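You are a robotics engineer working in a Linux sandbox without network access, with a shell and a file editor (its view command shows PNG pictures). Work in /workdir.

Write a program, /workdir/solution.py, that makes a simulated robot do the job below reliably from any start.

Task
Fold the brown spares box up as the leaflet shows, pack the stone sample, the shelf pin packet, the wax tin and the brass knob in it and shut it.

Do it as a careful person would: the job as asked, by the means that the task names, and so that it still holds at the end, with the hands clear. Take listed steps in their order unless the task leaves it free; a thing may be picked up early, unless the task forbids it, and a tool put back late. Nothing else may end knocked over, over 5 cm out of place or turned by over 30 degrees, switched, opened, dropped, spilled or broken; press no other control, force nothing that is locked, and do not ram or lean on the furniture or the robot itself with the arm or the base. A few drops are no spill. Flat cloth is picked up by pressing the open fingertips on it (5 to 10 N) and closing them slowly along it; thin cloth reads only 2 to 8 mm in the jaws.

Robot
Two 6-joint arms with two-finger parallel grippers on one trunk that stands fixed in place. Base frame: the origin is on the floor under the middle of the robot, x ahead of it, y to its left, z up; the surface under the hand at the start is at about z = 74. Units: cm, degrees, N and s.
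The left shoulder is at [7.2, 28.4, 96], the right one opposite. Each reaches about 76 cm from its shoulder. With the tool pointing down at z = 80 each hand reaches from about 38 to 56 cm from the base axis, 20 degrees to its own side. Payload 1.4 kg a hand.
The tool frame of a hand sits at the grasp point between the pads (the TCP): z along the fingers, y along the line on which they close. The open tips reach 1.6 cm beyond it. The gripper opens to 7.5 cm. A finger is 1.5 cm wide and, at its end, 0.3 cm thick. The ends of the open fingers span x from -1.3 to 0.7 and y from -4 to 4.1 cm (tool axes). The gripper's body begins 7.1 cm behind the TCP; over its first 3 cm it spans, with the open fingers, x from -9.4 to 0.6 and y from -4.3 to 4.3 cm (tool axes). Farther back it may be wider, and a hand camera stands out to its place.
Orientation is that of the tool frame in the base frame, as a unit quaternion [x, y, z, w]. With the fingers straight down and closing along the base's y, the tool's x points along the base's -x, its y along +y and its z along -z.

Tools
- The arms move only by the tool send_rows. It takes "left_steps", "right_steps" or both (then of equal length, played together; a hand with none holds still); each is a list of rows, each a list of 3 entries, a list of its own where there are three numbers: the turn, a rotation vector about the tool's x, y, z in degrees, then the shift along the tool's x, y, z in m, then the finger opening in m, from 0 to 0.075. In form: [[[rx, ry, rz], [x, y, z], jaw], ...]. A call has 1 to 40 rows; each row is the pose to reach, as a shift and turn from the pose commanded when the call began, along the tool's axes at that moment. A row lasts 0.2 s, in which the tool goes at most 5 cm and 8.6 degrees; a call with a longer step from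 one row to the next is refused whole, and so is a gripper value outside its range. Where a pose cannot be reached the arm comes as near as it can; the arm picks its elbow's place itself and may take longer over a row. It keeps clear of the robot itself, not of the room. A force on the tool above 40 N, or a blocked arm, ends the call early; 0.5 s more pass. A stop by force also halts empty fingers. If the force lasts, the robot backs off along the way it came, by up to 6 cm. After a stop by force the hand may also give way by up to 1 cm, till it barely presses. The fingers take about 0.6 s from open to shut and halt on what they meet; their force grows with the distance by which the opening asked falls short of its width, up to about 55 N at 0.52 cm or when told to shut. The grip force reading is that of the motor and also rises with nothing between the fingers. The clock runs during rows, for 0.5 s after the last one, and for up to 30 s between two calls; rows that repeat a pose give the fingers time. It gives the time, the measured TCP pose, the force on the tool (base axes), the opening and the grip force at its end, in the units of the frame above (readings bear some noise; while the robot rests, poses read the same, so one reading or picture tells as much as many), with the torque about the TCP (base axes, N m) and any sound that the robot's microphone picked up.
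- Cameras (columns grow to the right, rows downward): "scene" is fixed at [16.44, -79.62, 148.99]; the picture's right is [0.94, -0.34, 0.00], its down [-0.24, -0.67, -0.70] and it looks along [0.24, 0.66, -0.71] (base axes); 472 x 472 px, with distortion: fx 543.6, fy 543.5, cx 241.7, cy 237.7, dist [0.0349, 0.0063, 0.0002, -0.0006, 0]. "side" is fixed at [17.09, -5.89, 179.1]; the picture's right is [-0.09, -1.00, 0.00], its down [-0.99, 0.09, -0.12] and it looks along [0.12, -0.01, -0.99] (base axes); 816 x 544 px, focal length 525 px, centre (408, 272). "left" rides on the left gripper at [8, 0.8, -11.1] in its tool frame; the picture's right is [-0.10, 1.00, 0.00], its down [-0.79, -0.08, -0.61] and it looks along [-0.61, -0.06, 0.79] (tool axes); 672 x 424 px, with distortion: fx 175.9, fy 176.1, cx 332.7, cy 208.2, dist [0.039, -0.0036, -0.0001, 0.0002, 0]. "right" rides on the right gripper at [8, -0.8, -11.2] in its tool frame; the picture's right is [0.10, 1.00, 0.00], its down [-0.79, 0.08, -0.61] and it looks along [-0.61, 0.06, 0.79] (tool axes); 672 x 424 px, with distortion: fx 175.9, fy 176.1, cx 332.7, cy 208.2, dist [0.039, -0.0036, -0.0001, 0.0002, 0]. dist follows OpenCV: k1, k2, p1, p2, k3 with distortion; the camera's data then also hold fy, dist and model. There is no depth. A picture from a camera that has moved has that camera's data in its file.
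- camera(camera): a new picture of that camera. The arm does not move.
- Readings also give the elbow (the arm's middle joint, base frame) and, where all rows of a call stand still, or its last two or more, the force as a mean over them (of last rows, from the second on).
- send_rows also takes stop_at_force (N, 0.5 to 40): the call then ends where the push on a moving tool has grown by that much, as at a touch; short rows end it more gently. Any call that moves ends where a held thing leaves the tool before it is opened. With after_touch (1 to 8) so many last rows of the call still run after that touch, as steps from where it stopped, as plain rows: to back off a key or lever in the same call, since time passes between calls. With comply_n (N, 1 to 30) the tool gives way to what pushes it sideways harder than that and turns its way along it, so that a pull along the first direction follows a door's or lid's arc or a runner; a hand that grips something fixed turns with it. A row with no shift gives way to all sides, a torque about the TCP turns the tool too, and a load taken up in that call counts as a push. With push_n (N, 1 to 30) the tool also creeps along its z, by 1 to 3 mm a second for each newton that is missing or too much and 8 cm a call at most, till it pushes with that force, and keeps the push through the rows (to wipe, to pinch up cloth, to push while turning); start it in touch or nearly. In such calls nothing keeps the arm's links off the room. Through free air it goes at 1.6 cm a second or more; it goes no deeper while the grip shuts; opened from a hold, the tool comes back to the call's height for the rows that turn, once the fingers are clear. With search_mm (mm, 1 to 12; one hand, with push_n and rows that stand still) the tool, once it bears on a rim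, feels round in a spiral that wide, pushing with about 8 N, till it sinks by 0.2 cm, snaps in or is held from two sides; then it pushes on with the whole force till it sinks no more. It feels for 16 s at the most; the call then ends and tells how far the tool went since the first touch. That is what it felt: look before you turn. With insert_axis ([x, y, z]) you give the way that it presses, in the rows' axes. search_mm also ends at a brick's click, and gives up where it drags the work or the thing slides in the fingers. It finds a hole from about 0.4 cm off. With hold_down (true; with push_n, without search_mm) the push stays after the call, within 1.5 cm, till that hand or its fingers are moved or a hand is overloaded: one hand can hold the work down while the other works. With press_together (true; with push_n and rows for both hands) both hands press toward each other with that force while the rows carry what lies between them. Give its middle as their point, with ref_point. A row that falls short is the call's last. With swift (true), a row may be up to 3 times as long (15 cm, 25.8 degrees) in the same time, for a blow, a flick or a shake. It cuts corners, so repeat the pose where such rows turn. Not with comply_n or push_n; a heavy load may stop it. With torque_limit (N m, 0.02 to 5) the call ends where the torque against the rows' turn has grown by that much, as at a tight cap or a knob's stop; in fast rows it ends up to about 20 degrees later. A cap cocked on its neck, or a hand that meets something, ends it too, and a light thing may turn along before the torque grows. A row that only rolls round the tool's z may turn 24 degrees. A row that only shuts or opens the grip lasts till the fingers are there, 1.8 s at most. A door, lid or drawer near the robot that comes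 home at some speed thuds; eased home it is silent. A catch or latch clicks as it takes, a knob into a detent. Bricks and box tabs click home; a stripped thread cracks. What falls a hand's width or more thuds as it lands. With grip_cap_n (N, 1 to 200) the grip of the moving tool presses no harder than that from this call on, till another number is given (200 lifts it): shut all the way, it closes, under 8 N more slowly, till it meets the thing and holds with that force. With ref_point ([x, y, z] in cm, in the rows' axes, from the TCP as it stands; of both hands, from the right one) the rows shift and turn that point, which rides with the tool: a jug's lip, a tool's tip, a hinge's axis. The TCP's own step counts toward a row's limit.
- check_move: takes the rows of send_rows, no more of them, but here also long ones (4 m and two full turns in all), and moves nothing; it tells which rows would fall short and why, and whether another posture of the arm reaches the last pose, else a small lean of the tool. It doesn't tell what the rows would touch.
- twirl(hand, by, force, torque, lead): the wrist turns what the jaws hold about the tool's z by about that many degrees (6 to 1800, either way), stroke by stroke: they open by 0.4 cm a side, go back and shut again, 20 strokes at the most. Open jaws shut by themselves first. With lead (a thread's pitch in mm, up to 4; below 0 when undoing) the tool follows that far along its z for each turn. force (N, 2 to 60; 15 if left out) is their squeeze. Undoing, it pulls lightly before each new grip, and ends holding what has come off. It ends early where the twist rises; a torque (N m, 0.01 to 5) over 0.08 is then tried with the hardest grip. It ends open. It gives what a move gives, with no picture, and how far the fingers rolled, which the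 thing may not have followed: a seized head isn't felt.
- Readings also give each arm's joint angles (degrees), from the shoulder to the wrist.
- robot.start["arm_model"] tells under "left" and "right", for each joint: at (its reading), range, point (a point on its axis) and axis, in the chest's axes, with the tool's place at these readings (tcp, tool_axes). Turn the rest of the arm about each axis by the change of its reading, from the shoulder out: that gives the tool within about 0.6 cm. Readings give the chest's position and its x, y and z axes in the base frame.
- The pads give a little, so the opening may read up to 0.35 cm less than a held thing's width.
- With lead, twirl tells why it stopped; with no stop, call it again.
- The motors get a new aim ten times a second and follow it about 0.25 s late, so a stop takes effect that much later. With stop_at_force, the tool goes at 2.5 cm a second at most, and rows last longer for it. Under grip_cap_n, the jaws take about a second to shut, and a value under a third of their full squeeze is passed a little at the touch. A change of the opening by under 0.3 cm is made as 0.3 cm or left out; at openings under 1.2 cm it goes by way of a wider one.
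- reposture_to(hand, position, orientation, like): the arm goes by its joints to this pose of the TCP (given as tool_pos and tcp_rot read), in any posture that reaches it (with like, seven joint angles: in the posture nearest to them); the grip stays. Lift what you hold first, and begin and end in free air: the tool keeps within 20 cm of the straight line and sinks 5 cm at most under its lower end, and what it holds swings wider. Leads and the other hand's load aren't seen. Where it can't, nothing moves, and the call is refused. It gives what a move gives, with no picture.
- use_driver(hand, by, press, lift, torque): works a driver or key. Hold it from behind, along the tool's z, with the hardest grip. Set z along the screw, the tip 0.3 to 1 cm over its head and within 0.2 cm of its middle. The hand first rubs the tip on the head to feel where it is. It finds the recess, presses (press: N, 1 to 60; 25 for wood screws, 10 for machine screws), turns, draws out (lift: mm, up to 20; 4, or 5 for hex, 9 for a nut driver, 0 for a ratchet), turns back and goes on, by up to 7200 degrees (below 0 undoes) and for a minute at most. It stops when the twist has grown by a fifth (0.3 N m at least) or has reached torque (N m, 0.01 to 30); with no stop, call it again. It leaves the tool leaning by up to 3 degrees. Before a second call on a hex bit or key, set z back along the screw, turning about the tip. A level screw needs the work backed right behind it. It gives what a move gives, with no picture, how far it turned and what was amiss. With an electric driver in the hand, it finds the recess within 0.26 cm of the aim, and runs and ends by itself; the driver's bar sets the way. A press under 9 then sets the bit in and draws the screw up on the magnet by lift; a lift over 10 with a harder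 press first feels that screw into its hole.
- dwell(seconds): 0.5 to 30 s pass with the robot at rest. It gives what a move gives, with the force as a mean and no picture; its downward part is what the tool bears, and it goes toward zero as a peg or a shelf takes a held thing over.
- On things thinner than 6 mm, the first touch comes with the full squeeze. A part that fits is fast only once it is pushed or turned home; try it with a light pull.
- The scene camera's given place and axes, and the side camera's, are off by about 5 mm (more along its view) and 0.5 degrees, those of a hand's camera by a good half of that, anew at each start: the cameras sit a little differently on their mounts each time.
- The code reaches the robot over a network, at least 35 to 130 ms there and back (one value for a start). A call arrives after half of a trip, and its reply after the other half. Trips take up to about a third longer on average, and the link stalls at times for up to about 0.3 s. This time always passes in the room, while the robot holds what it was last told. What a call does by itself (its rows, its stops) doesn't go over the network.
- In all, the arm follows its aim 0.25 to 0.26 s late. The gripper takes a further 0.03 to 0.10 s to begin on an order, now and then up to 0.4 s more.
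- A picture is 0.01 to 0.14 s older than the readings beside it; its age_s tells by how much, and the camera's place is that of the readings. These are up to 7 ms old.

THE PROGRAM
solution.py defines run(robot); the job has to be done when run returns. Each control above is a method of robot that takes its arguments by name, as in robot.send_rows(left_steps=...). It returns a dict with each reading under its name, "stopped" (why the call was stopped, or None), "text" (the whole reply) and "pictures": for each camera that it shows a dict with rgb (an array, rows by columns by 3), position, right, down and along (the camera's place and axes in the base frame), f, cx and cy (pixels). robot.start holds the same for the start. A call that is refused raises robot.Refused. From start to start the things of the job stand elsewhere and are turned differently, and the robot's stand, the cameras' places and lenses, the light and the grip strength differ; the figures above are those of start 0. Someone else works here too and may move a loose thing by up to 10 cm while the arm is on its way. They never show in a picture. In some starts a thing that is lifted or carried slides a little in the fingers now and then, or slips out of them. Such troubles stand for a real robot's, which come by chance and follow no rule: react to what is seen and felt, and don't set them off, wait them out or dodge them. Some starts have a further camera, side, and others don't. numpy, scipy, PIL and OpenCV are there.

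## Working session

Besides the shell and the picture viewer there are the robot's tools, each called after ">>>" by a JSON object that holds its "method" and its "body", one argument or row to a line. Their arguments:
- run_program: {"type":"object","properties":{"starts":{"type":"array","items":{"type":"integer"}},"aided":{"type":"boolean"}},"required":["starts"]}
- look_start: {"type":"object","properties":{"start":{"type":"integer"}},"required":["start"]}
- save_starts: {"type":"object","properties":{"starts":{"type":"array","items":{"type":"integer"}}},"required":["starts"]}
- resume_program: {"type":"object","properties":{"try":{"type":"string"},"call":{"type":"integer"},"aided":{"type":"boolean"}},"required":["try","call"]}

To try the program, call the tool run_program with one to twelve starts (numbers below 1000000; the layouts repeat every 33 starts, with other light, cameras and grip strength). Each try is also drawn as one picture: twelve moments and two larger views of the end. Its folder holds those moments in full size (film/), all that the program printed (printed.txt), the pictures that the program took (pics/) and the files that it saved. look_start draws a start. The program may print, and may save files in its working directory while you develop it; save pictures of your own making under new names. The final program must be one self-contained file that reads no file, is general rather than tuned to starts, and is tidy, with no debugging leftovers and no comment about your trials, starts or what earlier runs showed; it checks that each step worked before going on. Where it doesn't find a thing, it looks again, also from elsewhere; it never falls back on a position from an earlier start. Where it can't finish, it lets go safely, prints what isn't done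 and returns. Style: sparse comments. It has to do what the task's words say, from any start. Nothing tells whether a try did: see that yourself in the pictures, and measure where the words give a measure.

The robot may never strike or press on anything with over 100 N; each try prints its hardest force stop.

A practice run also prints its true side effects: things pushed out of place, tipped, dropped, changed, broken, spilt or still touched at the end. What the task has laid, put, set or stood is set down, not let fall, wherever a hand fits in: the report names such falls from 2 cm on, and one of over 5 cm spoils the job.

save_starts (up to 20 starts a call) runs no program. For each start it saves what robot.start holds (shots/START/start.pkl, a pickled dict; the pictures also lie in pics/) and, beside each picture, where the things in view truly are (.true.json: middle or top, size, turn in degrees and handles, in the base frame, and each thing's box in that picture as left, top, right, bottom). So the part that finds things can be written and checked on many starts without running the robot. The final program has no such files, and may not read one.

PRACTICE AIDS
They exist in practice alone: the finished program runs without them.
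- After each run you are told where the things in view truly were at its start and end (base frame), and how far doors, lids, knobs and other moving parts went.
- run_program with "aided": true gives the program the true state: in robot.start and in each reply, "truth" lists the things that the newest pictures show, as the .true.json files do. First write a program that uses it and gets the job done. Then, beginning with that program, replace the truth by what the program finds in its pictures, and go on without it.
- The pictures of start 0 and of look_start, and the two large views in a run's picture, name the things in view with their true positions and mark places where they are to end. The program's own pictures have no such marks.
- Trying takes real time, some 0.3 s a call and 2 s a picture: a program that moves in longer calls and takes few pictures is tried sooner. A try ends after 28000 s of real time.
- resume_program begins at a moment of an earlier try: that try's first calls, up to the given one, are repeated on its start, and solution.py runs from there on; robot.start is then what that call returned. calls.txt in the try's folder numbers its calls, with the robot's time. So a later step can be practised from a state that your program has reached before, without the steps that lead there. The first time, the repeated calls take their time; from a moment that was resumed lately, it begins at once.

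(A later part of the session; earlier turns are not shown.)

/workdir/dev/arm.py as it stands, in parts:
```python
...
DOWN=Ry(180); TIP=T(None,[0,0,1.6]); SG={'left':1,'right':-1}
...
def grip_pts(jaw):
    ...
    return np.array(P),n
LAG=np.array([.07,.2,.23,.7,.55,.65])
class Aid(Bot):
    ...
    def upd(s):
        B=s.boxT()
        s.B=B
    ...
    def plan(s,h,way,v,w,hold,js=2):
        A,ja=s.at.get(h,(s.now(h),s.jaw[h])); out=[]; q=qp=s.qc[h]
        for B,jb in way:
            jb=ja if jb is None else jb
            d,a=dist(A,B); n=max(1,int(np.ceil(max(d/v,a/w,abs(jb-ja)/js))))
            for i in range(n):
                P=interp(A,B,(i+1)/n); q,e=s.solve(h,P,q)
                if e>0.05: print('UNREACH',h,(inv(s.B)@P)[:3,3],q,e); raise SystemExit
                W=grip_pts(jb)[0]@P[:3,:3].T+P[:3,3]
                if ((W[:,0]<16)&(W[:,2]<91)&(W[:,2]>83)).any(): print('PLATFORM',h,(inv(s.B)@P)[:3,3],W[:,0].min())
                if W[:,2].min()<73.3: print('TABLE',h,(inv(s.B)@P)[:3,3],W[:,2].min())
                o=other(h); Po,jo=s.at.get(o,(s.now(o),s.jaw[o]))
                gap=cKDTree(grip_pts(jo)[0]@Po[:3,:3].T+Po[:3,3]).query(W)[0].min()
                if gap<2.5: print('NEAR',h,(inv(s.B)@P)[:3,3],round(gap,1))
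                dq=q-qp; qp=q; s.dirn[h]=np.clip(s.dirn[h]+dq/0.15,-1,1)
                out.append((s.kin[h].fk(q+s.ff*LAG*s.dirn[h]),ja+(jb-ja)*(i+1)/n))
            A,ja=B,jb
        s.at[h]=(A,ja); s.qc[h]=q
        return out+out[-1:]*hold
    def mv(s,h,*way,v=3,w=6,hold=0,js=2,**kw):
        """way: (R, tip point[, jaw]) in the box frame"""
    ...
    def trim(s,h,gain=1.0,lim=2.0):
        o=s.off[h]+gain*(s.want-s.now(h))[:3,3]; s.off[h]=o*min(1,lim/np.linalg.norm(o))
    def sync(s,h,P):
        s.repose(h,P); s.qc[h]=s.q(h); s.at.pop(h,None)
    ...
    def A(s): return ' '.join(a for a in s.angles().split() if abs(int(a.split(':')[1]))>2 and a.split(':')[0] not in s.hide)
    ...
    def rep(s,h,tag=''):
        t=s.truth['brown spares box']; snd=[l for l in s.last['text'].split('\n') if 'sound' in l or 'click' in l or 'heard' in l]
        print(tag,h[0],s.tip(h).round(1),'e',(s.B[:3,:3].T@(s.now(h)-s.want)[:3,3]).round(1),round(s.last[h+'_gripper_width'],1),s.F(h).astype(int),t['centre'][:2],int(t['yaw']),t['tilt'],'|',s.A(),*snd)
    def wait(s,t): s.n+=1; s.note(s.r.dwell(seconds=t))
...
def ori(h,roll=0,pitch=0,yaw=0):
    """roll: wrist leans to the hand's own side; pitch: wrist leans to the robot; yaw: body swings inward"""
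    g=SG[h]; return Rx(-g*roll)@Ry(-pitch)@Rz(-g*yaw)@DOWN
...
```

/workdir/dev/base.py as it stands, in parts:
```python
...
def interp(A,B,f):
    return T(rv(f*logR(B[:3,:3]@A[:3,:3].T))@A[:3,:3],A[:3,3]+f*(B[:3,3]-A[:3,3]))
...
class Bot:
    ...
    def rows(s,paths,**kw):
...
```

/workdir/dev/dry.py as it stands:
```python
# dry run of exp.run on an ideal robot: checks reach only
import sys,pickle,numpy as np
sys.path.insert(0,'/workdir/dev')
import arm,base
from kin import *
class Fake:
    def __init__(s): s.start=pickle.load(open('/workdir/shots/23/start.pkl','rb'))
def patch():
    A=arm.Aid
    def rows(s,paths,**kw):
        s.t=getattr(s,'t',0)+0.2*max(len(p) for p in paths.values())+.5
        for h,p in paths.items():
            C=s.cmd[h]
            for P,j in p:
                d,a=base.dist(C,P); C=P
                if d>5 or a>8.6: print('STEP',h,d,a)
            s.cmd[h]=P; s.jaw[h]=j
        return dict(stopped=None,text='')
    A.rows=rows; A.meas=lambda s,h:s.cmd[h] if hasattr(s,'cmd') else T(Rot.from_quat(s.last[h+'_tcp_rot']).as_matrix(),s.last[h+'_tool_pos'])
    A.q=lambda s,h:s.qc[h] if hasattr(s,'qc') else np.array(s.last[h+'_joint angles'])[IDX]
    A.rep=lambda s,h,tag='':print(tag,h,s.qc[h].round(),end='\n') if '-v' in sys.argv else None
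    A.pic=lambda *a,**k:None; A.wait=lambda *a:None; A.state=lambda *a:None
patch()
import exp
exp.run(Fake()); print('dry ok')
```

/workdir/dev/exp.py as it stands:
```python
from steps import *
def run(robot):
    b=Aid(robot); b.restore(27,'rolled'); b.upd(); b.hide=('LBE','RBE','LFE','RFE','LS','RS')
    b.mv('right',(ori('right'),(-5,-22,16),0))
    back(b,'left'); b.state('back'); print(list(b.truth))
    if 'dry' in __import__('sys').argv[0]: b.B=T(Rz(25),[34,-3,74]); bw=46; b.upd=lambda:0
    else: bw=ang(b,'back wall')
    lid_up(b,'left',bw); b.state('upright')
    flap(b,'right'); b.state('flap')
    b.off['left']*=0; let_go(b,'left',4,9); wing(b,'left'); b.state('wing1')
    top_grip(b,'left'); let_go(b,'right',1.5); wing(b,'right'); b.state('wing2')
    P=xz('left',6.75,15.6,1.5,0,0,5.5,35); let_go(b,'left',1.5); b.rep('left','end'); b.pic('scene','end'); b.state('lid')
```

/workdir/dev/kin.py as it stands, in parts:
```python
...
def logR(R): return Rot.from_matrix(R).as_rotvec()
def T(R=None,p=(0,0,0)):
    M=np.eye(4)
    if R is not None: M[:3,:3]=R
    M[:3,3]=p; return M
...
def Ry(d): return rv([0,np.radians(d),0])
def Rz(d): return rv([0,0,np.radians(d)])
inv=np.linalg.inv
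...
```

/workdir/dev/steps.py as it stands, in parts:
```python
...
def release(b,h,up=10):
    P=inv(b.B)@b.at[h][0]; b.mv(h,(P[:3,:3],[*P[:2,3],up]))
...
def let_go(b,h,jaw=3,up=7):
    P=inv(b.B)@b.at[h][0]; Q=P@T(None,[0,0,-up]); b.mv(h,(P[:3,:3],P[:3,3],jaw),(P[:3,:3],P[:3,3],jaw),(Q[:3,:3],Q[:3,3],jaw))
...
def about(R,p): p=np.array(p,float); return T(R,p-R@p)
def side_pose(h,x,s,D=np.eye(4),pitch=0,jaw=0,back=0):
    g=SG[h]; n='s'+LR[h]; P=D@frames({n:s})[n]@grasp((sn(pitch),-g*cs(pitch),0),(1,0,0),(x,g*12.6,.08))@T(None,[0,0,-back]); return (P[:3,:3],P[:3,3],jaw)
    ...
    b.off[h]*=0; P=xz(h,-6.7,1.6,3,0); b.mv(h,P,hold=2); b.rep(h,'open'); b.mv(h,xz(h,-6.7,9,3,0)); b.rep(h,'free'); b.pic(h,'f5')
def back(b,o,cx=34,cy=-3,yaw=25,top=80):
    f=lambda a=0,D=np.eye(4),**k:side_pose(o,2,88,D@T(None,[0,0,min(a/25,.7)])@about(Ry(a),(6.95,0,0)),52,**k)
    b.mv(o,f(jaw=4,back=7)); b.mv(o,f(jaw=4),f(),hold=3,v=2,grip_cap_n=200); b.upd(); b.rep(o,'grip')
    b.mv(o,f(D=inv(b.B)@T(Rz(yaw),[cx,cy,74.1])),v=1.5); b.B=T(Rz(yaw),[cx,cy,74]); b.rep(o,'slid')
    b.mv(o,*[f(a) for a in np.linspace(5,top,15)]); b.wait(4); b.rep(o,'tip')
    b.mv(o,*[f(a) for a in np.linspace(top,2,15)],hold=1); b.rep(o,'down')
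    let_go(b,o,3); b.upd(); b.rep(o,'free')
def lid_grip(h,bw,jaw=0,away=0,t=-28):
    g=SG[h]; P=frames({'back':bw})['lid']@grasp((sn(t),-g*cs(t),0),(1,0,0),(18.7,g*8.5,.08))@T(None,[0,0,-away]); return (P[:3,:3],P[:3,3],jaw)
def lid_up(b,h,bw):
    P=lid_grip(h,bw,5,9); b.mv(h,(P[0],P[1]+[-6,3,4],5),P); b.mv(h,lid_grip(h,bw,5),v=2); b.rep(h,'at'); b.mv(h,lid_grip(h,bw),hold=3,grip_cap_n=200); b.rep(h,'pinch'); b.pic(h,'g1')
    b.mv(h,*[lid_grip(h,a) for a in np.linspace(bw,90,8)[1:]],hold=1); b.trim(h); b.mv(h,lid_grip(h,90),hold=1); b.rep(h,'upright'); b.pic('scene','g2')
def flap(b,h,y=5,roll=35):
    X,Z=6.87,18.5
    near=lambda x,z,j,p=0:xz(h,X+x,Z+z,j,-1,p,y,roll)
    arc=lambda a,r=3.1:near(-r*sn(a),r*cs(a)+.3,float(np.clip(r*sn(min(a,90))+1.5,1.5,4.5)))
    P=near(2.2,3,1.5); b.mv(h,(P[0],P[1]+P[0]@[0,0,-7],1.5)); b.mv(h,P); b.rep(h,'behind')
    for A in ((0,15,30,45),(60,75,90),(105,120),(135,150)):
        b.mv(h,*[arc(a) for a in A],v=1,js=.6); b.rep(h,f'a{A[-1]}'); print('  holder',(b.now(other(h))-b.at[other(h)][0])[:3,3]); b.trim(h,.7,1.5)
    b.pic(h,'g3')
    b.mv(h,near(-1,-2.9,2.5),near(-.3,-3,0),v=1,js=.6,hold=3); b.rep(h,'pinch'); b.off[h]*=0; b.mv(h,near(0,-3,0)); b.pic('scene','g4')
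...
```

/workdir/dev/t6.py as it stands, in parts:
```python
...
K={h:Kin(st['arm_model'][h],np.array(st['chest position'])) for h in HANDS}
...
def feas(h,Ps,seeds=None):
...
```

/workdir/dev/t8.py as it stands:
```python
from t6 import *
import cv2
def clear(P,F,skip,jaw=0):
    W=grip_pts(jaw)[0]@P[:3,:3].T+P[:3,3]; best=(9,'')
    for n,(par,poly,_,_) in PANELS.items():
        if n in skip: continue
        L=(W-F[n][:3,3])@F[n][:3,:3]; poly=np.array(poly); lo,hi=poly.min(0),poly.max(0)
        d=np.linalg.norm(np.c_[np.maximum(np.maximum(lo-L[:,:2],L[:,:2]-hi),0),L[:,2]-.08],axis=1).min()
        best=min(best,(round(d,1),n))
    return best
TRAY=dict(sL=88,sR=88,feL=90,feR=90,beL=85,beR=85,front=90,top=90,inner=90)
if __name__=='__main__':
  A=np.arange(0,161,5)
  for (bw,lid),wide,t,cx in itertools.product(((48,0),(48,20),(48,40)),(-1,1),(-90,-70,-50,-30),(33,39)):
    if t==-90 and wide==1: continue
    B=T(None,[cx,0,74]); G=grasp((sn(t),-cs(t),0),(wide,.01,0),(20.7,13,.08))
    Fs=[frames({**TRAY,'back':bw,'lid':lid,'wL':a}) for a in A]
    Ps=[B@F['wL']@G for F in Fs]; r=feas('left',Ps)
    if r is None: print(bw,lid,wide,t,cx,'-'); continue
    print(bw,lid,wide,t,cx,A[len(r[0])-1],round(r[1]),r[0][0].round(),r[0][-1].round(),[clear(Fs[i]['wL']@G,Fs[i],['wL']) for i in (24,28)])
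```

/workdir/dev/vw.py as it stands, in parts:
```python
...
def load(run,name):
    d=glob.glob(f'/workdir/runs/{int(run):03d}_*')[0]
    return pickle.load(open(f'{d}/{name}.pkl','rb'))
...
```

```bash
cd /workdir/dev; python3 - <<'E'
s=open('steps.py').read()
s=s.replace("    let_go(b,o,3); b.upd(); b.rep(o,'free')\ndef lid_grip","    b.mv(o,f(2,jaw=3),hold=2); release(b,o,9); b.upd(); b.rep(o,'free')\ndef lid_grip")
s=s.replace("P=lid_grip(h,bw,5,9); b.mv(h,(P[0],P[1]+[-6,3,4],5),P);","P=lid_grip(h,bw,5,8); b.mv(h,(ori(h,30,20),(6,20,10),5),P);")
s=s.replace("hold=1); b.trim(h); b.mv(h,lid_grip(h,90),hold=1);","hold=1); b.rep(h,'up'); b.B=T(None,[34,0,74]); b.mv(h,lid_grip(h,90),v=1.5,w=4,hold=1); b.trim(h); b.mv(h,lid_grip(h,90),hold=1);")
s=s.replace("b.mv(h,(P[0],P[1]+P[0]@[0,0,-7],1.5)); b.mv(h,P); b.rep(h,'behind')","b.mv(h,(P[0],P[1]+[0,SG[h]*9,0],1.5)); b.mv(h,P); b.rep(h,'behind')")
open('steps.py','w').write(s)
E
python3 dry.py -v
```

```text
grip left [ 31.  30. 139. -34. 112.  19.]
slid left [ 60.  31. 126.  17. 142.  79.]
tip left [19. 61. 61. 82. 71. 40.]
down left [ 59.  30. 126.  18. 140.  78.]
PLATFORM left [ 2.09 10.19  6.94] 15.002885132495617
PLATFORM left [ 2.09 10.19  9.  ] 15.002885132495617
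free left [ 59.  19. 123.  31. 140.  78.]
['brown spares box', 'stone sample', 'inside', 'shelf pin packet', 'wax tin', 'brass knob', 'left side', 'left front ear', 'left back ear', 'front wall', 'wall top', 'back wall', 'inner wall', 'left lid wing', 'lid', 'right side', 'right front ear', 'right back ear', 'right lid wing']
PLATFORM left [ 2.65 11.59  9.14] 14.949393655502071
PLATFORM left [ 3.21 12.99  9.29] 14.95026226880903
PLATFORM left [ 3.77 14.39  9.43] 14.95694375868199
PLATFORM left [ 4.33 15.79  9.57] 14.980910341596616
PLATFORM left [ 4.88 17.2   9.71] 15.053945900520922
PLATFORM left [ 5.44 18.6   9.86] 15.174397565725465
at left [  4.  44. 102.  16.  22. -21.]
pinch left [  4.  44. 102.  16.  22. -21.]
up left [ 21.   9. 145. -24.  52. -26.]
upright left [ 12.  27. 111.  25.  31. -68.]
behind right [ 27.  24.  78.  55.  61. -57.]
a45 right [ 29.  17.  89.  50.  61. -55.]
  holder [-0.13 -0.04  0.04]
a90 right [ 30.  17.  96.  44.  61. -54.]
  holder [-0.13 -0.04  0.04]
a120 right [ 30.  18.  97.  41.  61. -55.]
  holder [-0.13 -0.04  0.04]
a150 right [ 29.  21.  96.  41.  61. -55.]
  holder [-0.13 -0.04  0.04]
pinch right [ 29.  19. 100.  38.  61. -55.]
behind left [ 11.  28.  95.  50.  47. -77.]
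a45 left [ 14.  18. 108.  43.  47. -73.]
  holder [-0.18 -0.07 -0.08]
a90 left [ 19.  12. 118.  30.  51. -67.]
  holder [-0.18 -0.07 -0.08]
a135 left [ 24.   9. 125.  15.  56. -64.]
  holder [-0.18 -0.07 -0.08]
a180 left [ 24.  12. 122.  12.  57. -65.]
  holder [-0.18 -0.07 -0.08]
rest left [  3.  14.  98.  70.  46. -88.]
top grip left [ 27.  26.  91.  50.  60. -61.]
behind right [ 12.  20. 105.  39.  48. -72.]
a45 right [ 16.  11. 117.  33.  48. -68.]
  holder [ 0.16  0.03 -0.26]
a90 right [ 21.   5. 125.  20.  52. -62.]
  holder [ 0.16  0.03 -0.26]
a135 right [ 26.   2. 132.   5.  58. -59.]
  holder [ 0.16  0.03 -0.26]
a180 right [ 27.   6. 129.   2.  60. -60.]
  holder [ 0.16  0.03 -0.26]
rest right [  3.   6. 106.  61.  46. -85.]
end left [ 21.  22.  83.  64.  58. -67.]
dry ok
```

```bash
cd /workdir/dev; python3 - <<'E'
s=open('steps.py').read()
s=s.replace("b.mv(o,*[f(a) for a in np.linspace(top,2,15)],hold=1); b.rep(o,'down')","b.mv(o,*[f(a) for a in np.linspace(top,35,8)]); b.B=T(None,[1.6,0,0])@b.B; b.mv(o,*[f(a) for a in np.linspace(30,2,6)],hold=1); b.rep(o,'down')")
open('steps.py','w').write(s)
E
sed -i 's/T(Rz(25),\[34/T(Rz(25),[35.6/' exp.py; python3 dry.py | grep -v holder
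```

```text
['brown spares box', 'stone sample', 'inside', 'shelf pin packet', 'wax tin', 'brass knob', 'left side', 'left front ear', 'left back ear', 'front wall', 'wall top', 'back wall', 'inner wall', 'left lid wing', 'lid', 'right side', 'right front ear', 'right back ear', 'right lid wing']
dry ok
```

>>> {"method": "resume_program", "body": {
  "try": "027_start23",
  "call": 143,
  "aided": true
}}

```text
start 23: the program ran to its end; ended at 313 s after 5 calls; force stops 0; side effects: spares left side is still touched; picture: runs/029_start23/film.png
truly, at the start (base frame, cm): brown spares box middle [39.1, 3.3, 74.1], turned -87.0 degrees; stone sample middle [30.2, 27.3, 74.9], turned 141.0 degrees; brown spares box inside top [39.2, 3.3, 74.2], turned -87.0 degrees; shelf pin packet middle [42.7, 30.9, 74.9], turned -20.0 degrees; wax tin middle [51.6, -18.9, 74.9], turned -76.0 degrees; brass knob middle [42.5, -22.5, 75.0], turned 91.0 degrees; brown spares box left side middle [38.5, 16.0, 74.1], turned to 0.0 degrees (shut 90.0, open 0.0); brown spares box left front ear middle [28.9, 15.5, 74.1], turned to -0.0 degrees (shut 90.0, open 0.0); brown spares box left back ear middle [48.0, 16.4, 74.1], turned to 0.0 degrees (shut 90.0, open 0.0); brown spares box front wall middle [29.5, 2.9, 74.1], turned to -0.0 degrees (shut 90.0, open 0.0); brown spares box wall top middle [26.7, 2.7, 74.1], turned to -0.0 degrees (shut 90.0, open 0.0); brown spares box back wall middle [48.7, 3.7, 74.1], turned to -0.0 degrees (shut 90.0, open 0.0); brown spares box inner wall middle [23.9, 2.6, 74.1], turned to -0.0 degrees (shut 90.0, open 0.0); brown spares box left lid wing middle [57.7, 15.9, 74.1], turned to 0.0 degrees (shut 90.0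, open 0.0); brown spares box lid middle [57.9, 4.1, 74.1], turned to 0.0 degrees (shut 90.0, open 0.0); brown spares box right side middle [39.7, -9.4, 74.1], turned to 0.0 degrees (shut 90.0, open 0.0)
truly, at the end (base frame, cm): brown spares box middle [34.4, -2.8, 74.3], turned -67.0 degrees; stone sample middle [30.2, 27.3, 74.9], turned 141.0 degrees; brown spares box inside top [34.5, -2.7, 74.4], turned -67.0 degrees; shelf pin packet middle [42.7, 30.9, 74.9], turned -20.0 degrees; wax tin middle [51.6, -18.9, 74.9], turned -76.0 degrees; brass knob middle [42.5, -22.5, 75.0], turned 91.0 degrees; brown spares box left side middle [30.4, 6.7, 76.7], turned to 88.5 degrees (shut 90.0, open 0.0); brown spares box left back ear middle [38.0, 6.8, 76.8], turned to 82.7 degrees (shut 90.0, open 0.0); brown spares box left front ear middle [25.3, 1.4, 76.8], turned to 89.8 degrees (shut 90.0, open 0.0); brown spares box inner wall middle [28.4, -5.2, 77.1], turned to 105.2 degrees (shut 90.0, open 0.0); brown spares box wall top middle [28.1, -5.3, 79.6], turned to 73.6 degrees (shut 90.0, open 0.0); brown spares box front wall middle [27.9, -5.4, 76.9], turned to 89.6 degrees (shut 90.0, open 0.0); brown spares box back wall middle [43.2, 0.9, 74.3], turned to 0.1 degrees (shut 90.0, open 0.0); brown spares box right front ear middle [30.9, -12.0, 77.1], turned to 89.7 degrees (shut 90.0, open 0.0); brown spares box right side middle [38.3, -12.1, 77.1], turned to 88.6 degrees (shut 90.0, open 0.0); brown spares box right back ear middle [43.7, -6.8, 77.1], turned to 82.6 degrees (shut 90.0, open 0.0)
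truly, parts that move: brown spares box left side turns from 90 (shut) to 0 (open) degrees: 0 at the start, 0 to 90.5 on the way, 88.5 at the end; brown spares box left front ear turns from 90 (shut) to 0 (open) degrees: -0 at the start, -0 to 109 on the way, 89.8 at the end; brown spares box left back ear turns from 90 (shut) to 0 (open) degrees: 0 at the start, 0 to 82.9 on the way, 82.7 at the end; brown spares box front wall turns from 90 (shut) to 0 (open) degrees: -0 at the start, -0 to 90.5 on the way, 89.6 at the end; brown spares box wall top turns from 90 (shut) to 0 (open) degrees: -0 at the start, -0 to 102.6 on the way, 73.6 at the end; brown spares box back wall turns from 90 (shut) to 0 (open) degrees: -0 at the start, -0 to 1 on the way, 0.1 at the end; brown spares box inner wall turns from 90 (shut) to 0 (open) degrees: -0 at the start, -0 to 106.5 on the way, 105.2 at the end; brown spares box left lid wing turns from 90 (shut) to 0 (open) degrees: 0 at the start, 0 to 0.6 on the way, 0.6 at the end
grip l [ 2.  10.2  2.6] e [ 0.1 -0.   0. ] 0.1 [-1 -1  1] [40.6, 3.0] -93 1 | FW:90 WT:74 IW:105
ABORT ["left hand out of reach, approached as far as the arm can: row 9 (row 9: the arm would meet the robot's body; short by 0.7 cm and 1.0 degrees)"]
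```

View /workdir/runs/029_start23/film.png

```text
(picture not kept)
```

```bash
cd /workdir/dev; cp exp.py exp_lid.py; cat > exp.py <<'E'
from steps import *
def run(robot):
    b=Aid(robot); b.upd(); rng=np.random.default_rng(0); out=[]
    b.sync('right',T(DOWN,[40,-40,96])); b.sync('left',T(DOWN,[38,14,92])); C=b.cmd['left']
    for i in range(260):
        a=(rng.uniform(-10,50),rng.uniform(-10,75),rng.choice([0,0,90,rng.uniform(-35,130)])); y=rng.uniform(-5,18); z=rng.uniform(76,86)
        R=Rz(rng.choice([0,rng.uniform(-25,25)]))@ori('left',*a); rows=[]
        for x in (42,8):
            D=inv(C)@T(R,[x,y,z]); rows.append([np.degrees(logR(D[:3,:3])).tolist(),(D[:3,3]/100).tolist(),0.0])
        r=robot.check_move(left_steps=rows); out.append((R,y,z,r['text']))
        if i<3: print(r['text'],[k for k in r])
    pickle.dump(out,open('map.pkl','wb'))
E
```

```text
(no output)
```

>>> {"method": "run_program", "body": {
  "starts": [23],
  "aided": true
}}

```text
start 23: the program ran to its end; ended at 16 s after 262 calls; force stops 0; side effects: none; picture: runs/030_start23/film.png
truly, at the start (base frame, cm): brown spares box middle [39.1, 3.3, 74.1], turned -87.0 degrees; stone sample middle [30.2, 27.3, 74.9], turned 141.0 degrees; brown spares box inside top [39.2, 3.3, 74.2], turned -87.0 degrees; shelf pin packet middle [42.7, 30.9, 74.9], turned -20.0 degrees; wax tin middle [51.6, -18.9, 74.9], turned -76.0 degrees; brass knob middle [42.5, -22.5, 75.0], turned 91.0 degrees; brown spares box left side middle [38.5, 16.0, 74.1], turned to 0.0 degrees (shut 90.0, open 0.0); brown spares box left front ear middle [28.9, 15.5, 74.1], turned to -0.0 degrees (shut 90.0, open 0.0); brown spares box left back ear middle [48.0, 16.4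, 74.1], turned to 0.0 degrees (shut 90.0, open 0.0); brown spares box front wall middle [29.5, 2.9, 74.1], turned to -0.0 degrees (shut 90.0, open 0.0); brown spares box wall top middle [26.7, 2.7, 74.1], turned to -0.0 degrees (shut 90.0, open 0.0); brown spares box back wall middle [48.7, 3.7, 74.1], turned to -0.0 degrees (shut 90.0, open 0.0); brown spares box inner wall middle [23.9, 2.6, 74.1], turned to -0.0 degrees (shut 90.0, open 0.0); brown spares box left lid wing middle [57.7, 15.9, 74.1], turned to 0.0 degrees (shut 90.0, open 0.0); brown spares box lid middle [57.9, 4.1, 74.1], turned to 0.0 degrees (shut 90.0, open 0.0); brown spares box right side middle [39.7, -9.4, 74.1], turned to 0.0 degrees (shut 90.0, open 0.0)
truly, at the end (base frame, cm): brown spares box middle [39.1, 3.3, 74.1], turned -87.0 degrees; stone sample middle [30.2, 27.3, 74.9], turned 141.0 degrees; brown spares box inside top [39.2, 3.3, 74.2], turned -87.0 degrees; shelf pin packet middle [42.7, 30.9, 74.9], turned -20.0 degrees; wax tin middle [51.6, -18.9, 74.9], turned -76.0 degrees; brass knob middle [42.5, -22.5, 75.0], turned 91.0 degrees; brown spares box left side middle [38.5, 16.0, 74.1], turned to 0.0 degrees (shut 90.0, open 0.0); brown spares box left front ear middle [28.9, 15.5, 74.1], turned to -0.0 degrees (shut 90.0, open 0.0); brown spares box left back ear middle [48.0, 16.4, 74.1], turned to 0.0 degrees (shut 90.0, open 0.0); brown spares box front wall middle [29.5, 2.9, 74.1], turned to -0.0 degrees (shut 90.0, open 0.0); brown spares box back wall middle [48.7, 3.7, 74.1], turned to -0.0 degrees (shut 90.0, open 0.0); brown spares box wall top middle [26.7, 2.7, 74.1], turned to -0.0 degrees (shut 90.0, open 0.0); brown spares box inner wall middle [23.9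, 2.6, 74.1], turned to -0.0 degrees (shut 90.0, open 0.0); brown spares box left lid wing middle [57.7, 15.9, 74.1], turned to 0.0 degrees (shut 90.0, open 0.0); brown spares box lid middle [57.9, 4.1, 74.1], turned to 0.0 degrees (shut 90.0, open 0.0); brown spares box right side middle [39.7, -9.4, 74.1], turned to 0.0 degrees (shut 90.0, open 0.0)
truly, parts that move: brown spares box left side turns from 90 (shut) to 0 (open) degrees: 0 at the start, 0 to 0 on the way, 0 at the end; brown spares box left front ear turns from 90 (shut) to 0 (open) degrees: -0 at the start, -0 to -0 on the way, -0 at the end; brown spares box left back ear turns from 90 (shut) to 0 (open) degrees: 0 at the start, 0 to 0 on the way, 0 at the end; brown spares box front wall turns from 90 (shut) to 0 (open) degrees: -0 at the start, -0 to -0 on the way, -0 at the end; brown spares box wall top turns from 90 (shut) to 0 (open) degrees: -0 at the start, -0 to -0 on the way, -0 at the end; brown spares box back wall turns from 90 (shut) to 0 (open) degrees: -0 at the start, -0 to -0 on the way, -0 at the end; brown spares box inner wall turns from 90 (shut) to 0 (open) degrees: -0 at the start, -0 to -0 on the way, -0 at the end; brown spares box left lid wing turns from 90 (shut) to 0 (open) degrees: 0 at the start, 0 to 0 on the way, 0 at the end
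left hand would fall short: row 2 (row 2: the arm would meet the robot's body; short by 10.0 cm and 0.0 degrees; no clear posture reaches the last pose from here) ['stopped', 'text', 'left hand would fall short', 'truth', 'pictures']
left hand would fall short: row 2 (row 2: the arm would meet the robot's body; short by 9.9 cm and 0.0 degrees; no clear posture reaches the last pose from here) ['stopped', 'text', 'left hand would fall short', 'truth', 'pictures']
left hand would fall short: row 2 (row 2: the arm would meet the robot's body; short by 10.6 cm and 0.0 degrees; no clear posture reaches the last pose from here) ['stopped', 'text', 'left hand would fall short', 'truth', 'pictures']
```

```bash
cd /workdir/dev; cat > t11.py <<'E'
from t8 import *
import re
D=pickle.load(open('/workdir/runs/030_start23/map.pkl','rb')); S=[]; import collections
print(collections.Counter(re.sub(r'[\d.]+','#',t)[:110] for *_,t in D).most_common(8))
for R,y,z,t in D:
    m=re.search(r"row 2: the arm would meet the robot's body; short by ([\d.]+) cm and ([\d.]+)",t)
    if m and 'row 1' not in t and float(m[2])<2:
        P=T(R,[8+float(m[1]),y,z]); r=feas('left',[P@TIP],[[40,25,130,a,b,c] for a,b,c in ((0,110,30),(30,110,-50),(0,130,80))])
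        if r: S.append((P,r[0][0]))
print(len(S)); pickle.dump(S,open('map2.pkl','wb'))
for P,q in S[:40]:
    W=grip_pts(0)[0]@(P@TIP)[:3,:3].T+(P@TIP)[:3,3]; m=(W[:,2]>83)&(W[:,2]<91); _,_,pt=K['left'].fk(q,True)
    print(P[:3,3].round(),P[:3,2].round(1),q.round(),W[m,0].min().round(1) if m.any() else '-',pt[3].round(),pt[4].round())
E
python3 t11.py
```

```text
[[-148.  -88.    2.  -88.    2. -118.]
 [ 173.  118.  175.   88.  178.  118.]]
[("left hand would fall short: row # (row #: the arm would meet the robot's body; short by # cm and # degrees; no", 244), ('left hand would fall short: row # (row #: joint # at its end (# is at the shoulder); short by # cm and # degre', 11), ('left hand would fall short: row #, # (row #: joint # at its end (# is at the shoulder); short by # cm and # de', 4), ("left hand would fall short: row #, # (row #: the arm can't take that pose from this posture; short by # cm and", 1)]
242
[18. 14. 85.] [ 0.2 -0.5 -0.9] [ 33. -28. 161.  20.  75.  40.] 15.3 [ 16.  24. 107.] [ 22.  20. 102.]
[18. -5. 85.] [ 0.4 -0.6 -0.7] [ 68.   5. 149. -22.  96.  54.] 4.0 [ 14.  11. 103.] [ 17.   3. 101.]
[19.  2. 80.] [-0.1 -0.5 -0.8] [ 47.  18. 138.   4.  62.  30.] 10.4 [ 23.  11. 101.] [28.  7. 96.]
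[19.  4. 86.] [ 0.7  0.3 -0.7] [ 82.  21. 114.  63. 134. 112.] 3.3 [ 11.  -3. 108.] [11. -4. 99.]
[26. -2. 83.] [ 0.7 -0.4 -0.6] [ 75.  18. 138. -18. 127. -16.] 14.4 [ 13.   5. 101.] [15. -2. 98.]
[20.  3. 82.] [ 0.5 -0.2 -0.8] [ 68.   5. 143.   8. 112.  57.] 5.0 [ 14.   9. 105.] [ 17.   3. 100.]
[19.  0. 82.] [ 0.2 -0.5 -0.9] [ 57.   7. 142.  -0.  82.  43.] 7.0 [ 18.  11. 104.] [ 22.   5. 100.]
[31. -4. 79.] [ 0.7 -0.6 -0.4] [ 53.  36. 149. -69. 102.  46.] 19.5 [19. 13. 93.] [24.  6. 93.]
[30.  4. 78.] [ 0.8 -0.2 -0.5] [ 60.  27. 153. -47. 131.  48.] 15.5 [16. 12. 95.] [20.  5. 93.]
[24. 17. 80.] [ 0.3 -0.4 -0.9] [ 35.  -8. 162.  -1.  80. -35.] 16.5 [ 18.  22. 103.] [24. 18. 98.]
[30.  6. 80.] [ 0.9 -0.1 -0.3] [ 64.  31. 161. -68. 145.  58.] 13.4 [13. 15. 93.] [17.  8. 92.]
[30.  6. 81.] [ 1.  -0.  -0.2] [ 68.  34. 157. -71. 155.  38.] 12.6 [13. 13. 93.] [16.  6. 93.]
[24. -2. 83.] [ 0.8  0.1 -0.6] [ 80.  39. 101.  41. 144.  26.] 9.0 [ 13.  -8. 102.] [ 14. -12.  95.]
[28. 17. 77.] [ 0.2 -0.7 -0.7] [ -1.  28. 147.  -8.  42.  24.] 16.3 [28. 30. 95.] [34. 31. 89.]
[25. 12. 82.] [ 0.5 -0.3 -0.8] [ 56.  -6. 158.  -5. 101. -32.] 16.9 [ 15.  17. 104.] [ 19.  11. 100.]
[26. 16. 77.] [ 0.  -0.6 -0.8] [  8.  24. 146.   4.  56.  25.] 15.2 [29. 27. 97.] [34. 26. 90.]
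[24.  8. 79.] [ 0.3  0.  -0.9] [ 61.  20. 130.  21. 108.   9.] 11.7 [ 20.   5. 102.] [22.  1. 96.]
[20.  8. 82.] [ 0.2 -0.7 -0.7] [ 31.   3. 167. -23.  60.  58.] 7.7 [18. 23. 99.] [24. 19. 95.]
[17.  9. 86.] [ 0.2 -0.4 -0.9] [ 49. -19. 154.  19.  83.  47.] 15.3 [ 16.  19. 108.] [ 20.  14. 103.]
[26.  4. 85.] [ 0.6 -0.3 -0.7] [ 72.   6. 145.  -5. 122. -34.] 14.8 [ 13.   9. 104.] [ 15.   2. 100.]
[31.  3. 77.] [ 0.4 -0.6 -0.7] [ 36.  28. 149. -41.  78.  50.] 16.6 [24. 17. 95.] [30. 12. 93.]
[34. 15. 77.] [ 0.8 -0.1 -0.6] [ 52.  38. 156. -53. 124. -79.] 16.9 [17. 16. 92.] [22. 10. 89.]
[26.  2. 79.] [ 0.6 -0.1 -0.8] [ 69.  27. 125.  10. 121.  -3.] 14.2 [ 17.   1. 101.] [19. -4. 95.]
[28.  2. 78.] [ 0.7 -0.4 -0.6] [ 65.  25. 148. -39. 119.  -5.] 14.4 [15. 10. 96.] [19.  3. 94.]
[25.  4. 85.] [ 0.7  0.  -0.7] [ 76.  20. 126.  21. 136. -13.] 15.3 [ 13.   1. 104.] [14. -4. 98.]
[20. -3. 86.] [ 0.1 -0.4 -0.9] [ 64.  12. 122.  21.  87.  18.] 17.0 [ 19.   4. 109.] [ 22.  -2. 104.]
[33.  2. 78.] [ 0.8  0.2 -0.6] [ 69.  48. 108.  15. 146. -23.] 16.8 [19. -4. 94.] [21. -9. 87.]
[24. -3. 81.] [ 0.6  0.1 -0.8] [ 75.  39.  99.  39. 129.  22.] 10.1 [ 16.  -8. 103.] [ 17. -13.  95.]
[24. -3. 80.] [ 0.4  0.1 -0.9] [ 71.  42.  93.  44. 113.  -1.] 14.8 [ 20.  -9. 103.] [ 21. -13.  95.]
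[40. -2. 77.] [ 0.8 -0.5 -0.4] [ 57.  53. 131. -70. 116. -61.] 21.8 [21.  7. 87.] [26.  0. 88.]
[32. 10. 79.] [ 0.7 -0.5 -0.5] [ 28.  27. 167. -71.  84.  49.] 16.5 [18. 23. 94.] [26. 20. 94.]
[32.  8. 78.] [ 0.5 -0.3 -0.8] [ 40.  16. 148. -20.  99.  42.] 16.4 [ 23.  16. 100.] [29. 11. 96.]
[30. 13. 81.] [ 1.   0.2 -0.3] [ 62.  28. 165. -61. 157.  60.] 12.7 [13. 17. 94.] [17. 10. 92.]
[28. 14. 80.] [ 0.7 -0.3 -0.6] [ 59.  18. 171. -55. 117. -57.] 11.8 [12. 20. 96.] [17. 13. 94.]
[30.  0. 80.] [ 0.8 -0.4 -0.4] [ 70.  34. 147. -57. 130. -25.] 12.7 [14.  9. 93.] [17.  1. 93.]
[17. 12. 85.] [-0.  -0.4 -0.9] [ 36. -10. 150.  26.  72.  39.] 16.4 [ 20.  19. 107.] [ 25.  16. 101.]
[32.  5. 86.] [ 0.9  0.1 -0.4] [ 64.  11. 145. -11. 148.  86.] 16.2 [ 16.  10. 102.] [19.  3. 98.]
[32. 15. 83.] [ 0.8 -0.2 -0.6] [ 34.  -1. 169. -42. 107.  36.] 16.2 [ 17.  23. 100.] [23. 18. 99.]
[32. -3. 81.] [ 0.6 -0.5 -0.6] [ 51.  24. 140. -34. 101.  59.] 16.6 [22. 10. 98.] [27.  4. 97.]
[22. 11. 84.] [ 0.7  0.  -0.7] [ 67. -10. 152.  20. 129.  86.] 6.4 [ 13.  14. 106.] [ 15.   9. 101.]
```

```bash
cd /workdir/dev; cat > t11.py <<'E'
from t8 import *
S=pickle.load(open('map2.pkl','rb'))
def parts(P,q):
    Tt=P@TIP; _,_,pt=K['left'].fk(q,True); w=lambda p:np.atleast_2d(p)@Tt[:3,:3].T+Tt[:3,3]
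    return Tt,pt,w
def sd(W,x0,z0,z1):
    d=np.c_[W[:,0]-x0,np.maximum(z0-W[:,2],W[:,2]-z1)]; return np.linalg.norm(np.maximum(d,0),axis=1)+np.minimum(d.max(1),0)
def model(p,P,q):
    Tt,pt,w=parts(P,q); o=p[:3]
    return np.array([sd(w([p[3],0,p[4]]),*o).min()-p[5], sd(w([[p[6],y,p[7]] for y in (-p[8],0,p[8])]+[[p[9],y,p[7]] for y in (-p[8],0,p[8])]),*o).min()-p[10],
       sd(w([[-4.4,0,z] for z in np.arange(-12,-21.1,-1)]),*o).min()-p[11], sd(pt[4:5],*o).min()-p[12], sd(pt[3:4],*o).min()-p[13],sd(w([[x,0,-14] for x in range(0,8)]),*o).min()-p[14]])
p0=np.array([14,86,89,8.5,-14,3.5,-8,-9,3,-1,2.5,4,4.5,4.5,1.5])
def res(p): return np.r_[[model(p,P,q).min() for P,q in S],(p-p0)*.1]
o=least_squares(res,p0,loss='soft_l1',f_scale=.3); print(o.x.round(1)); r=res(o.x)[:len(S)]; print(np.percentile(r,[0,2,10,50,90,98,100]))
print(np.bincount([model(o.x,P,q).argmin() for P,q in S]))
for i in np.argsort(-np.abs(r))[:14]: print(S[i][0][:3,3].round(),S[i][0][:3,2].round(1),S[i][0][:3,0].round(1),S[i][1].round(),model(o.x,*S[i]).round(1))
E
python3 t11.py
```

```text
[[-148.  -88.    2.  -88.    2. -118.]
 [ 173.  118.  175.   88.  178.  118.]]
[ 15.4  79.6  85.5   8.9 -13.8   2.3  -8.4  -6.6   3.5  -2.    4.3   3.4   5.1   5.6   1.4]
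[-1.92 -0.81 -0.37  0.    0.46  1.41  2.68]
[103 104  22   1   4   8]
[22. 16. 84.] [ 0.3 -0.7 -0.7] [-1.  -0.2 -0.2] [  6. -11. 165.   0.  49.  22.] [ 2.7  3.3  7.1 10.9 11.8  4. ]
[20. -3. 86.] [ 0.1 -0.4 -0.9] [-0.7  0.6 -0.4] [ 64.  12. 122.  21.  87.  18.] [ 5.5  2.4  9.4 14.7 18.4  7.4]
[19. 15. 86.] [-0.2 -0.7 -0.7] [-1.   0.1  0.1] [ 11.   2. 148.  32.  45.   7.] [ 7.4  2.   8.2 13.  15.9  8. ]
[24.  4. 84.] [ 0.2  0.  -1. ] [0.3 0.9 0.1] [ 67.  21. 114.  42. 101. -42.] [12.1 -1.9  6.2 10.4 16.5 10.8]
[19. 16. 84.] [-0.1  0.1 -1. ] [-0.9 -0.4  0. ] [ 38.   1. 136.  49.  93.  62.] [ 8.8  1.7  8.8 13.8 18.9  9.9]
[21. 11. 86.] [ 0.  -0.2 -1. ] [-0.   1.  -0.2] [ 53.  -3. 135.  37.  82. -37.] [ 9.1  1.7  9.3 14.8 19.6 10.6]
[17. 14. 85.] [ 0.  0. -1.] [-1.  0. -0.] [ 48.  -1. 137.  45.  92.  48.] [ 9.2  1.4  8.1 13.1 18.6 10.3]
[21. -2. 84.] [-0.  -0.3 -0.9] [-0.5  0.8 -0.3] [ 60.  19. 115.  29.  80.   3.] [ 5.4  1.2  8.8 14.  17.9  7.1]
[34. -2. 78.] [ 0.9  0.  -0.5] [-0.1  1.  -0. ] [ 70.  50. 111. -13. 148. -33.] [ 5.4  9.1 -1.1  0.9  1.3  6.2]
[23. -0. 86.] [ 0.5 -0.2 -0.8] [ 0.1  1.  -0.1] [ 76.  16. 123.  21. 119. -25.] [ 7.1 -1.1  5.9 10.6 15.6  8.3]
[18. 16. 86.] [ 0.5  0.2 -0.8] [-0.9 -0.1 -0.5] [ 67. -12. 146.  45. 122.  74.] [ 3.5  1.1  7.8 11.4 18.2  5.5]
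[35. -0. 77.] [ 1.   0.  -0.3] [-0.3 -0.3 -0.9] [ 64.  44. 135. -53. 152.  48.] [ 6.7 10.6 -0.9  1.8 -0.2  5.7]
[26.  2. 79.] [ 0.6 -0.1 -0.8] [-0.3  0.9 -0.3] [ 69.  27. 125.  10. 121.  -3.] [-0.8  1.6  3.3  5.   9.6  0.8]
[29.  3. 79.] [ 0.6  0.3 -0.8] [-0.4 -0.7 -0.6] [ 62.  28. 121.  32. 130. 117.] [ 0.8  4.5  6.1  6.2 11.2  2.3]
```

```bash
cd /workdir/dev; python3 - <<'E'
s=open('arm.py').read()
s=s.replace("LAG=np.array","""BODY=np.array([[8.9,0,-13.8,2.3]]+[[x,y,-6.6,4.3] for x in (-8.4,-2) for y in (-3.5,0,3.5)]+[[-4.4,0,z,3.4] for z in range(-12,-22,-3)]+[[x,0,-14,1.4] for x in (0,3,6)]+[[0,0,-1,2.5]])
def room(P,kin,q):
    W=np.r_[BODY[:,:3]@P[:3,:3].T+P[:3,3],kin.fk(q,True)[2][3:5]]; d=np.c_[W[:,0]-15.4,np.maximum(79.6-W[:,2],W[:,2]-85.5)]
    return (np.linalg.norm(np.maximum(d,0),axis=1)+np.minimum(d.max(1),0)-np.r_[BODY[:,3],5.6,5.1]).min()
LAG=np.array""")
s=s.replace("if ((W[:,0]<16)&(W[:,2]<91)&(W[:,2]>83)).any(): print('PLATFORM',h,(inv(s.B)@P)[:3,3],W[:,0].min())","if room(P,s.kin[h],q)<.8: print('PLATFORM',h,(inv(s.B)@P)[:3,3],round(room(P,s.kin[h],q),1))")
open('arm.py','w').write(s)
E
cat > t10.py <<'E'
from t8 import *
for yaw,pitch,x in itertools.product((0,15,25,35),(40,52),(2,)):
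  out=[]
  for cx in (32,34,36,38,40):
    B=T(Rz(yaw),[cx,-3,74]); A=np.arange(0,101,3)
    Ps=[]
    for a in A:
        R,p,_=side_pose('left',x,88,T(None,[0,0,min(a/25,.7)])@about(Ry(a),(6.95,0,0)),pitch); Ps.append(B@T(R,p))
    r=feas('left',Ps); rm=np.array([room(P,K['left'],q) for P,q in zip(Ps,r[0])])
    out.append((cx,int(A[len(r[0])-1]),int(A[np.argmax(rm>.8)])))
  print(yaw,pitch,out)
E
python3 t10.py
```

```text
[[-148.  -88.    2.  -88.    2. -118.]
 [ 173.  118.  175.   88.  178.  118.]]
0 40 [(32, 60, 3), (34, 57, 0), (36, 54, 0), (38, 51, 0), (40, 48, 0)]
0 52 [(32, 72, 9), (34, 66, 0), (36, 63, 0), (38, 60, 0), (40, 57, 0)]
15 40 [(32, 72, 15), (34, 69, 3), (36, 63, 0), (38, 60, 0), (40, 57, 0)]
15 52 [(32, 81, 24), (34, 78, 12), (36, 75, 0), (38, 69, 0), (40, 66, 0)]
25 40 [(32, 81, 18), (34, 78, 9), (36, 75, 0), (38, 69, 0), (40, 66, 0)]
25 52 [(32, 93, 27), (34, 87, 18), (36, 84, 0), (38, 78, 0), (40, 75, 0)]
35 40 [(32, 93, 18), (34, 90, 12), (36, 84, 0), (38, 81, 0), (40, 78, 0)]
35 52 [(32, 99, 27), (34, 99, 21), (36, 96, 0), (38, 90, 0), (40, 87, 0)]
```

```bash
cd /workdir/dev; python3 - <<'E'
s=open('steps.py').read()
a=s.index('def back(');e=s.index('def lid_grip(h,bw,jaw=0,away')
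s=s[:a]+'''def back(b,o,cx=33,cy=-3,yaw=25,top=82):
    f=lambda a=0,D=np.eye(4),**k:side_pose(o,2,88,D@T(None,[0,0,min(a/25,.7)])@about(Ry(a),(6.95,0,0)),52,**k)
    b.mv(o,f(jaw=4,back=7)); b.mv(o,f(jaw=4),f(),hold=3,v=2,grip_cap_n=200); b.upd(); b.rep(o,'grip')
    D=inv(b.B)@T(Rz(yaw),[cx,cy,74]); b.mv(o,*[f(35*k,interp(np.eye(4),D,k)) for k in np.linspace(.1,1,10)],v=1.5); b.B=b.B@D; b.rep(o,'slid')
    b.mv(o,*[f(a) for a in np.linspace(40,top,9)]); b.wait(4); b.rep(o,'tip')
    b.mv(o,*[f(a) for a in np.linspace(top,35,8)]); b.B=T(None,[4,0,0])@b.B; b.mv(o,*[f(a) for a in np.linspace(30,2,6)],hold=1); b.rep(o,'down')
    b.mv(o,f(2,jaw=3),hold=2); release(b,o,9); b.upd(); b.rep(o,'free')
'''+s[e:]
open('steps.py','w').write(s)
E
cp exp_lid.py exp.py; sed -i 's/T(Rz(25),\[35.6/T(Rz(25),[37/; s/; print(list(b.truth))//' exp.py; python3 dry.py | grep -v holder
```

```text
dry ok
```

>>> {"method": "resume_program", "body": {
  "try": "027_start23",
  "call": 143,
  "aided": true
}}

```text
start 23: the program ran to its end; ended at 329 s after 10 calls; force stops 0; side effects: none; picture: runs/031_start23/film.png
truly, at the start (base frame, cm): brown spares box middle [39.1, 3.3, 74.1], turned -87.0 degrees; stone sample middle [30.2, 27.3, 74.9], turned 141.0 degrees; brown spares box inside top [39.2, 3.3, 74.2], turned -87.0 degrees; shelf pin packet middle [42.7, 30.9, 74.9], turned -20.0 degrees; wax tin middle [51.6, -18.9, 74.9], turned -76.0 degrees; brass knob middle [42.5, -22.5, 75.0], turned 91.0 degrees; brown spares box left side middle [38.5, 16.0, 74.1], turned to 0.0 degrees (shut 90.0, open 0.0); brown spares box left front ear middle [28.9, 15.5, 74.1], turned to -0.0 degrees (shut 90.0, open 0.0); brown spares box left back ear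 middle [48.0, 16.4, 74.1], turned to 0.0 degrees (shut 90.0, open 0.0); brown spares box front wall middle [29.5, 2.9, 74.1], turned to -0.0 degrees (shut 90.0, open 0.0); brown spares box wall top middle [26.7, 2.7, 74.1], turned to -0.0 degrees (shut 90.0, open 0.0); brown spares box back wall middle [48.7, 3.7, 74.1], turned to -0.0 degrees (shut 90.0, open 0.0); brown spares box inner wall middle [23.9, 2.6, 74.1], turned to -0.0 degrees (shut 90.0, open 0.0); brown spares box left lid wing middle [57.7, 15.9, 74.1], turned to 0.0 degrees (shut 90.0, open 0.0); brown spares box lid middle [57.9, 4.1, 74.1], turned to 0.0 degrees (shut 90.0, open 0.0); brown spares box right side middle [39.7, -9.4, 74.1], turned to 0.0 degrees (shut 90.0, open 0.0)
truly, at the end (base frame, cm): brown spares box middle [37.0, -2.7, 74.1], turned -66.0 degrees; stone sample middle [30.2, 27.3, 74.9], turned 141.0 degrees; brown spares box inside top [37.1, -2.6, 74.2], turned -66.0 degrees; shelf pin packet middle [42.7, 30.9, 74.9], turned -20.0 degrees; wax tin middle [51.6, -18.9, 74.9], turned -76.0 degrees; brass knob middle [42.5, -22.5, 75.0], turned 91.0 degrees; brown spares box left side middle [32.8, 6.6, 76.7], turned to 88.6 degrees (shut 90.0, open 0.0); brown spares box left back ear middle [40.3, 7.0, 76.7], turned to 83.1 degrees (shut 90.0, open 0.0); brown spares box left front ear middle [27.9, 1.1, 76.7], turned to 89.6 degrees (shut 90.0, open 0.0); brown spares box wall top middle [30.8, -5.5, 79.4], turned to 73.6 degrees (shut 90.0, open 0.0); brown spares box inner wall middle [31.1, -5.4, 76.9], turned to 105.3 degrees (shut 90.0, open 0.0); brown spares box front wall middle [30.6, -5.6, 76.7], turned to 89.6 degrees (shut 90.0, open 0.0); brown spares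 box back wall middle [45.4, 1.2, 75.3], turned to 26.4 degrees (shut 90.0, open 0.0); brown spares box left lid wing middle [48.4, 15.4, 79.5], turned to 1.4 degrees (shut 90.0, open 0.0); brown spares box right side middle [41.2, -11.9, 76.7], turned to 88.6 degrees (shut 90.0, open 0.0); brown spares box right back ear middle [46.5, -6.5, 76.7], turned to 82.9 degrees (shut 90.0, open 0.0)
truly, parts that move: brown spares box left side turns from 90 (shut) to 0 (open) degrees: 0 at the start, 0 to 88.6 on the way, 88.6 at the end; brown spares box left front ear turns from 90 (shut) to 0 (open) degrees: -0 at the start, -0 to 89.8 on the way, 89.6 at the end; brown spares box left back ear turns from 90 (shut) to 0 (open) degrees: 0 at the start, 0 to 88.8 on the way, 83.1 at the end; brown spares box front wall turns from 90 (shut) to 0 (open) degrees: -0 at the start, -0 to 89.6 on the way, 89.6 at the end; brown spares box wall top turns from 90 (shut) to 0 (open) degrees: -0 at the start, -0 to 73.6 on the way, 73.6 at the end; brown spares box back wall turns from 90 (shut) to 0 (open) degrees: -0 at the start, -0 to 78 on the way, 26.4 at the end; brown spares box inner wall turns from 90 (shut) to 0 (open) degrees: -0 at the start, -0 to 105.3 on the way, 105.3 at the end; brown spares box left lid wing turns from 90 (shut) to 0 (open) degrees: 0 at the start, 0 to 1.4 on the way, 1.4 at the end
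grip l [ 2.  10.2  2.6] e [ 0.1 -0.   0. ] 0.1 [-1 -1  1] [40.6, 3.0] -93 1 | FW:90 WT:74 IW:105
slid l [ 4.8 10.   5.7] e [ 0.5 -0.2  0.1] 0.1 [-1  3  0] [34.6, -2.2] -65 34 | FW:90 WT:74 BW:26 IW:105
tip l [ 8.8 10.3  6. ] e [0.  0.1 0. ] 0.1 [-2  2  1] [38.6, -0.3] -64 81 | FW:90 WT:74 BW:76 IW:105 lid:5
down l [ 2.2 10.3  2.9] e [0.1 0.1 0.1] 0.1 [-1  1  3] [37.0, -2.7] -66 2 | FW:90 WT:74 BW:27 IW:105 lid:5
free l [2.1 9.8 9.1] e [ 0.3 -0.2  0.1] 3.0 [ 0  0 -3] [37.0, -2.7] -66 0 | FW:90 WT:74 BW:26 IW:105 lid:5
STATE back call 153
UNREACH left [20.84 15.56  6.97] [ -7.6   90.49  17.44  87.    16.02 -56.36] 6.9134546157710925
```

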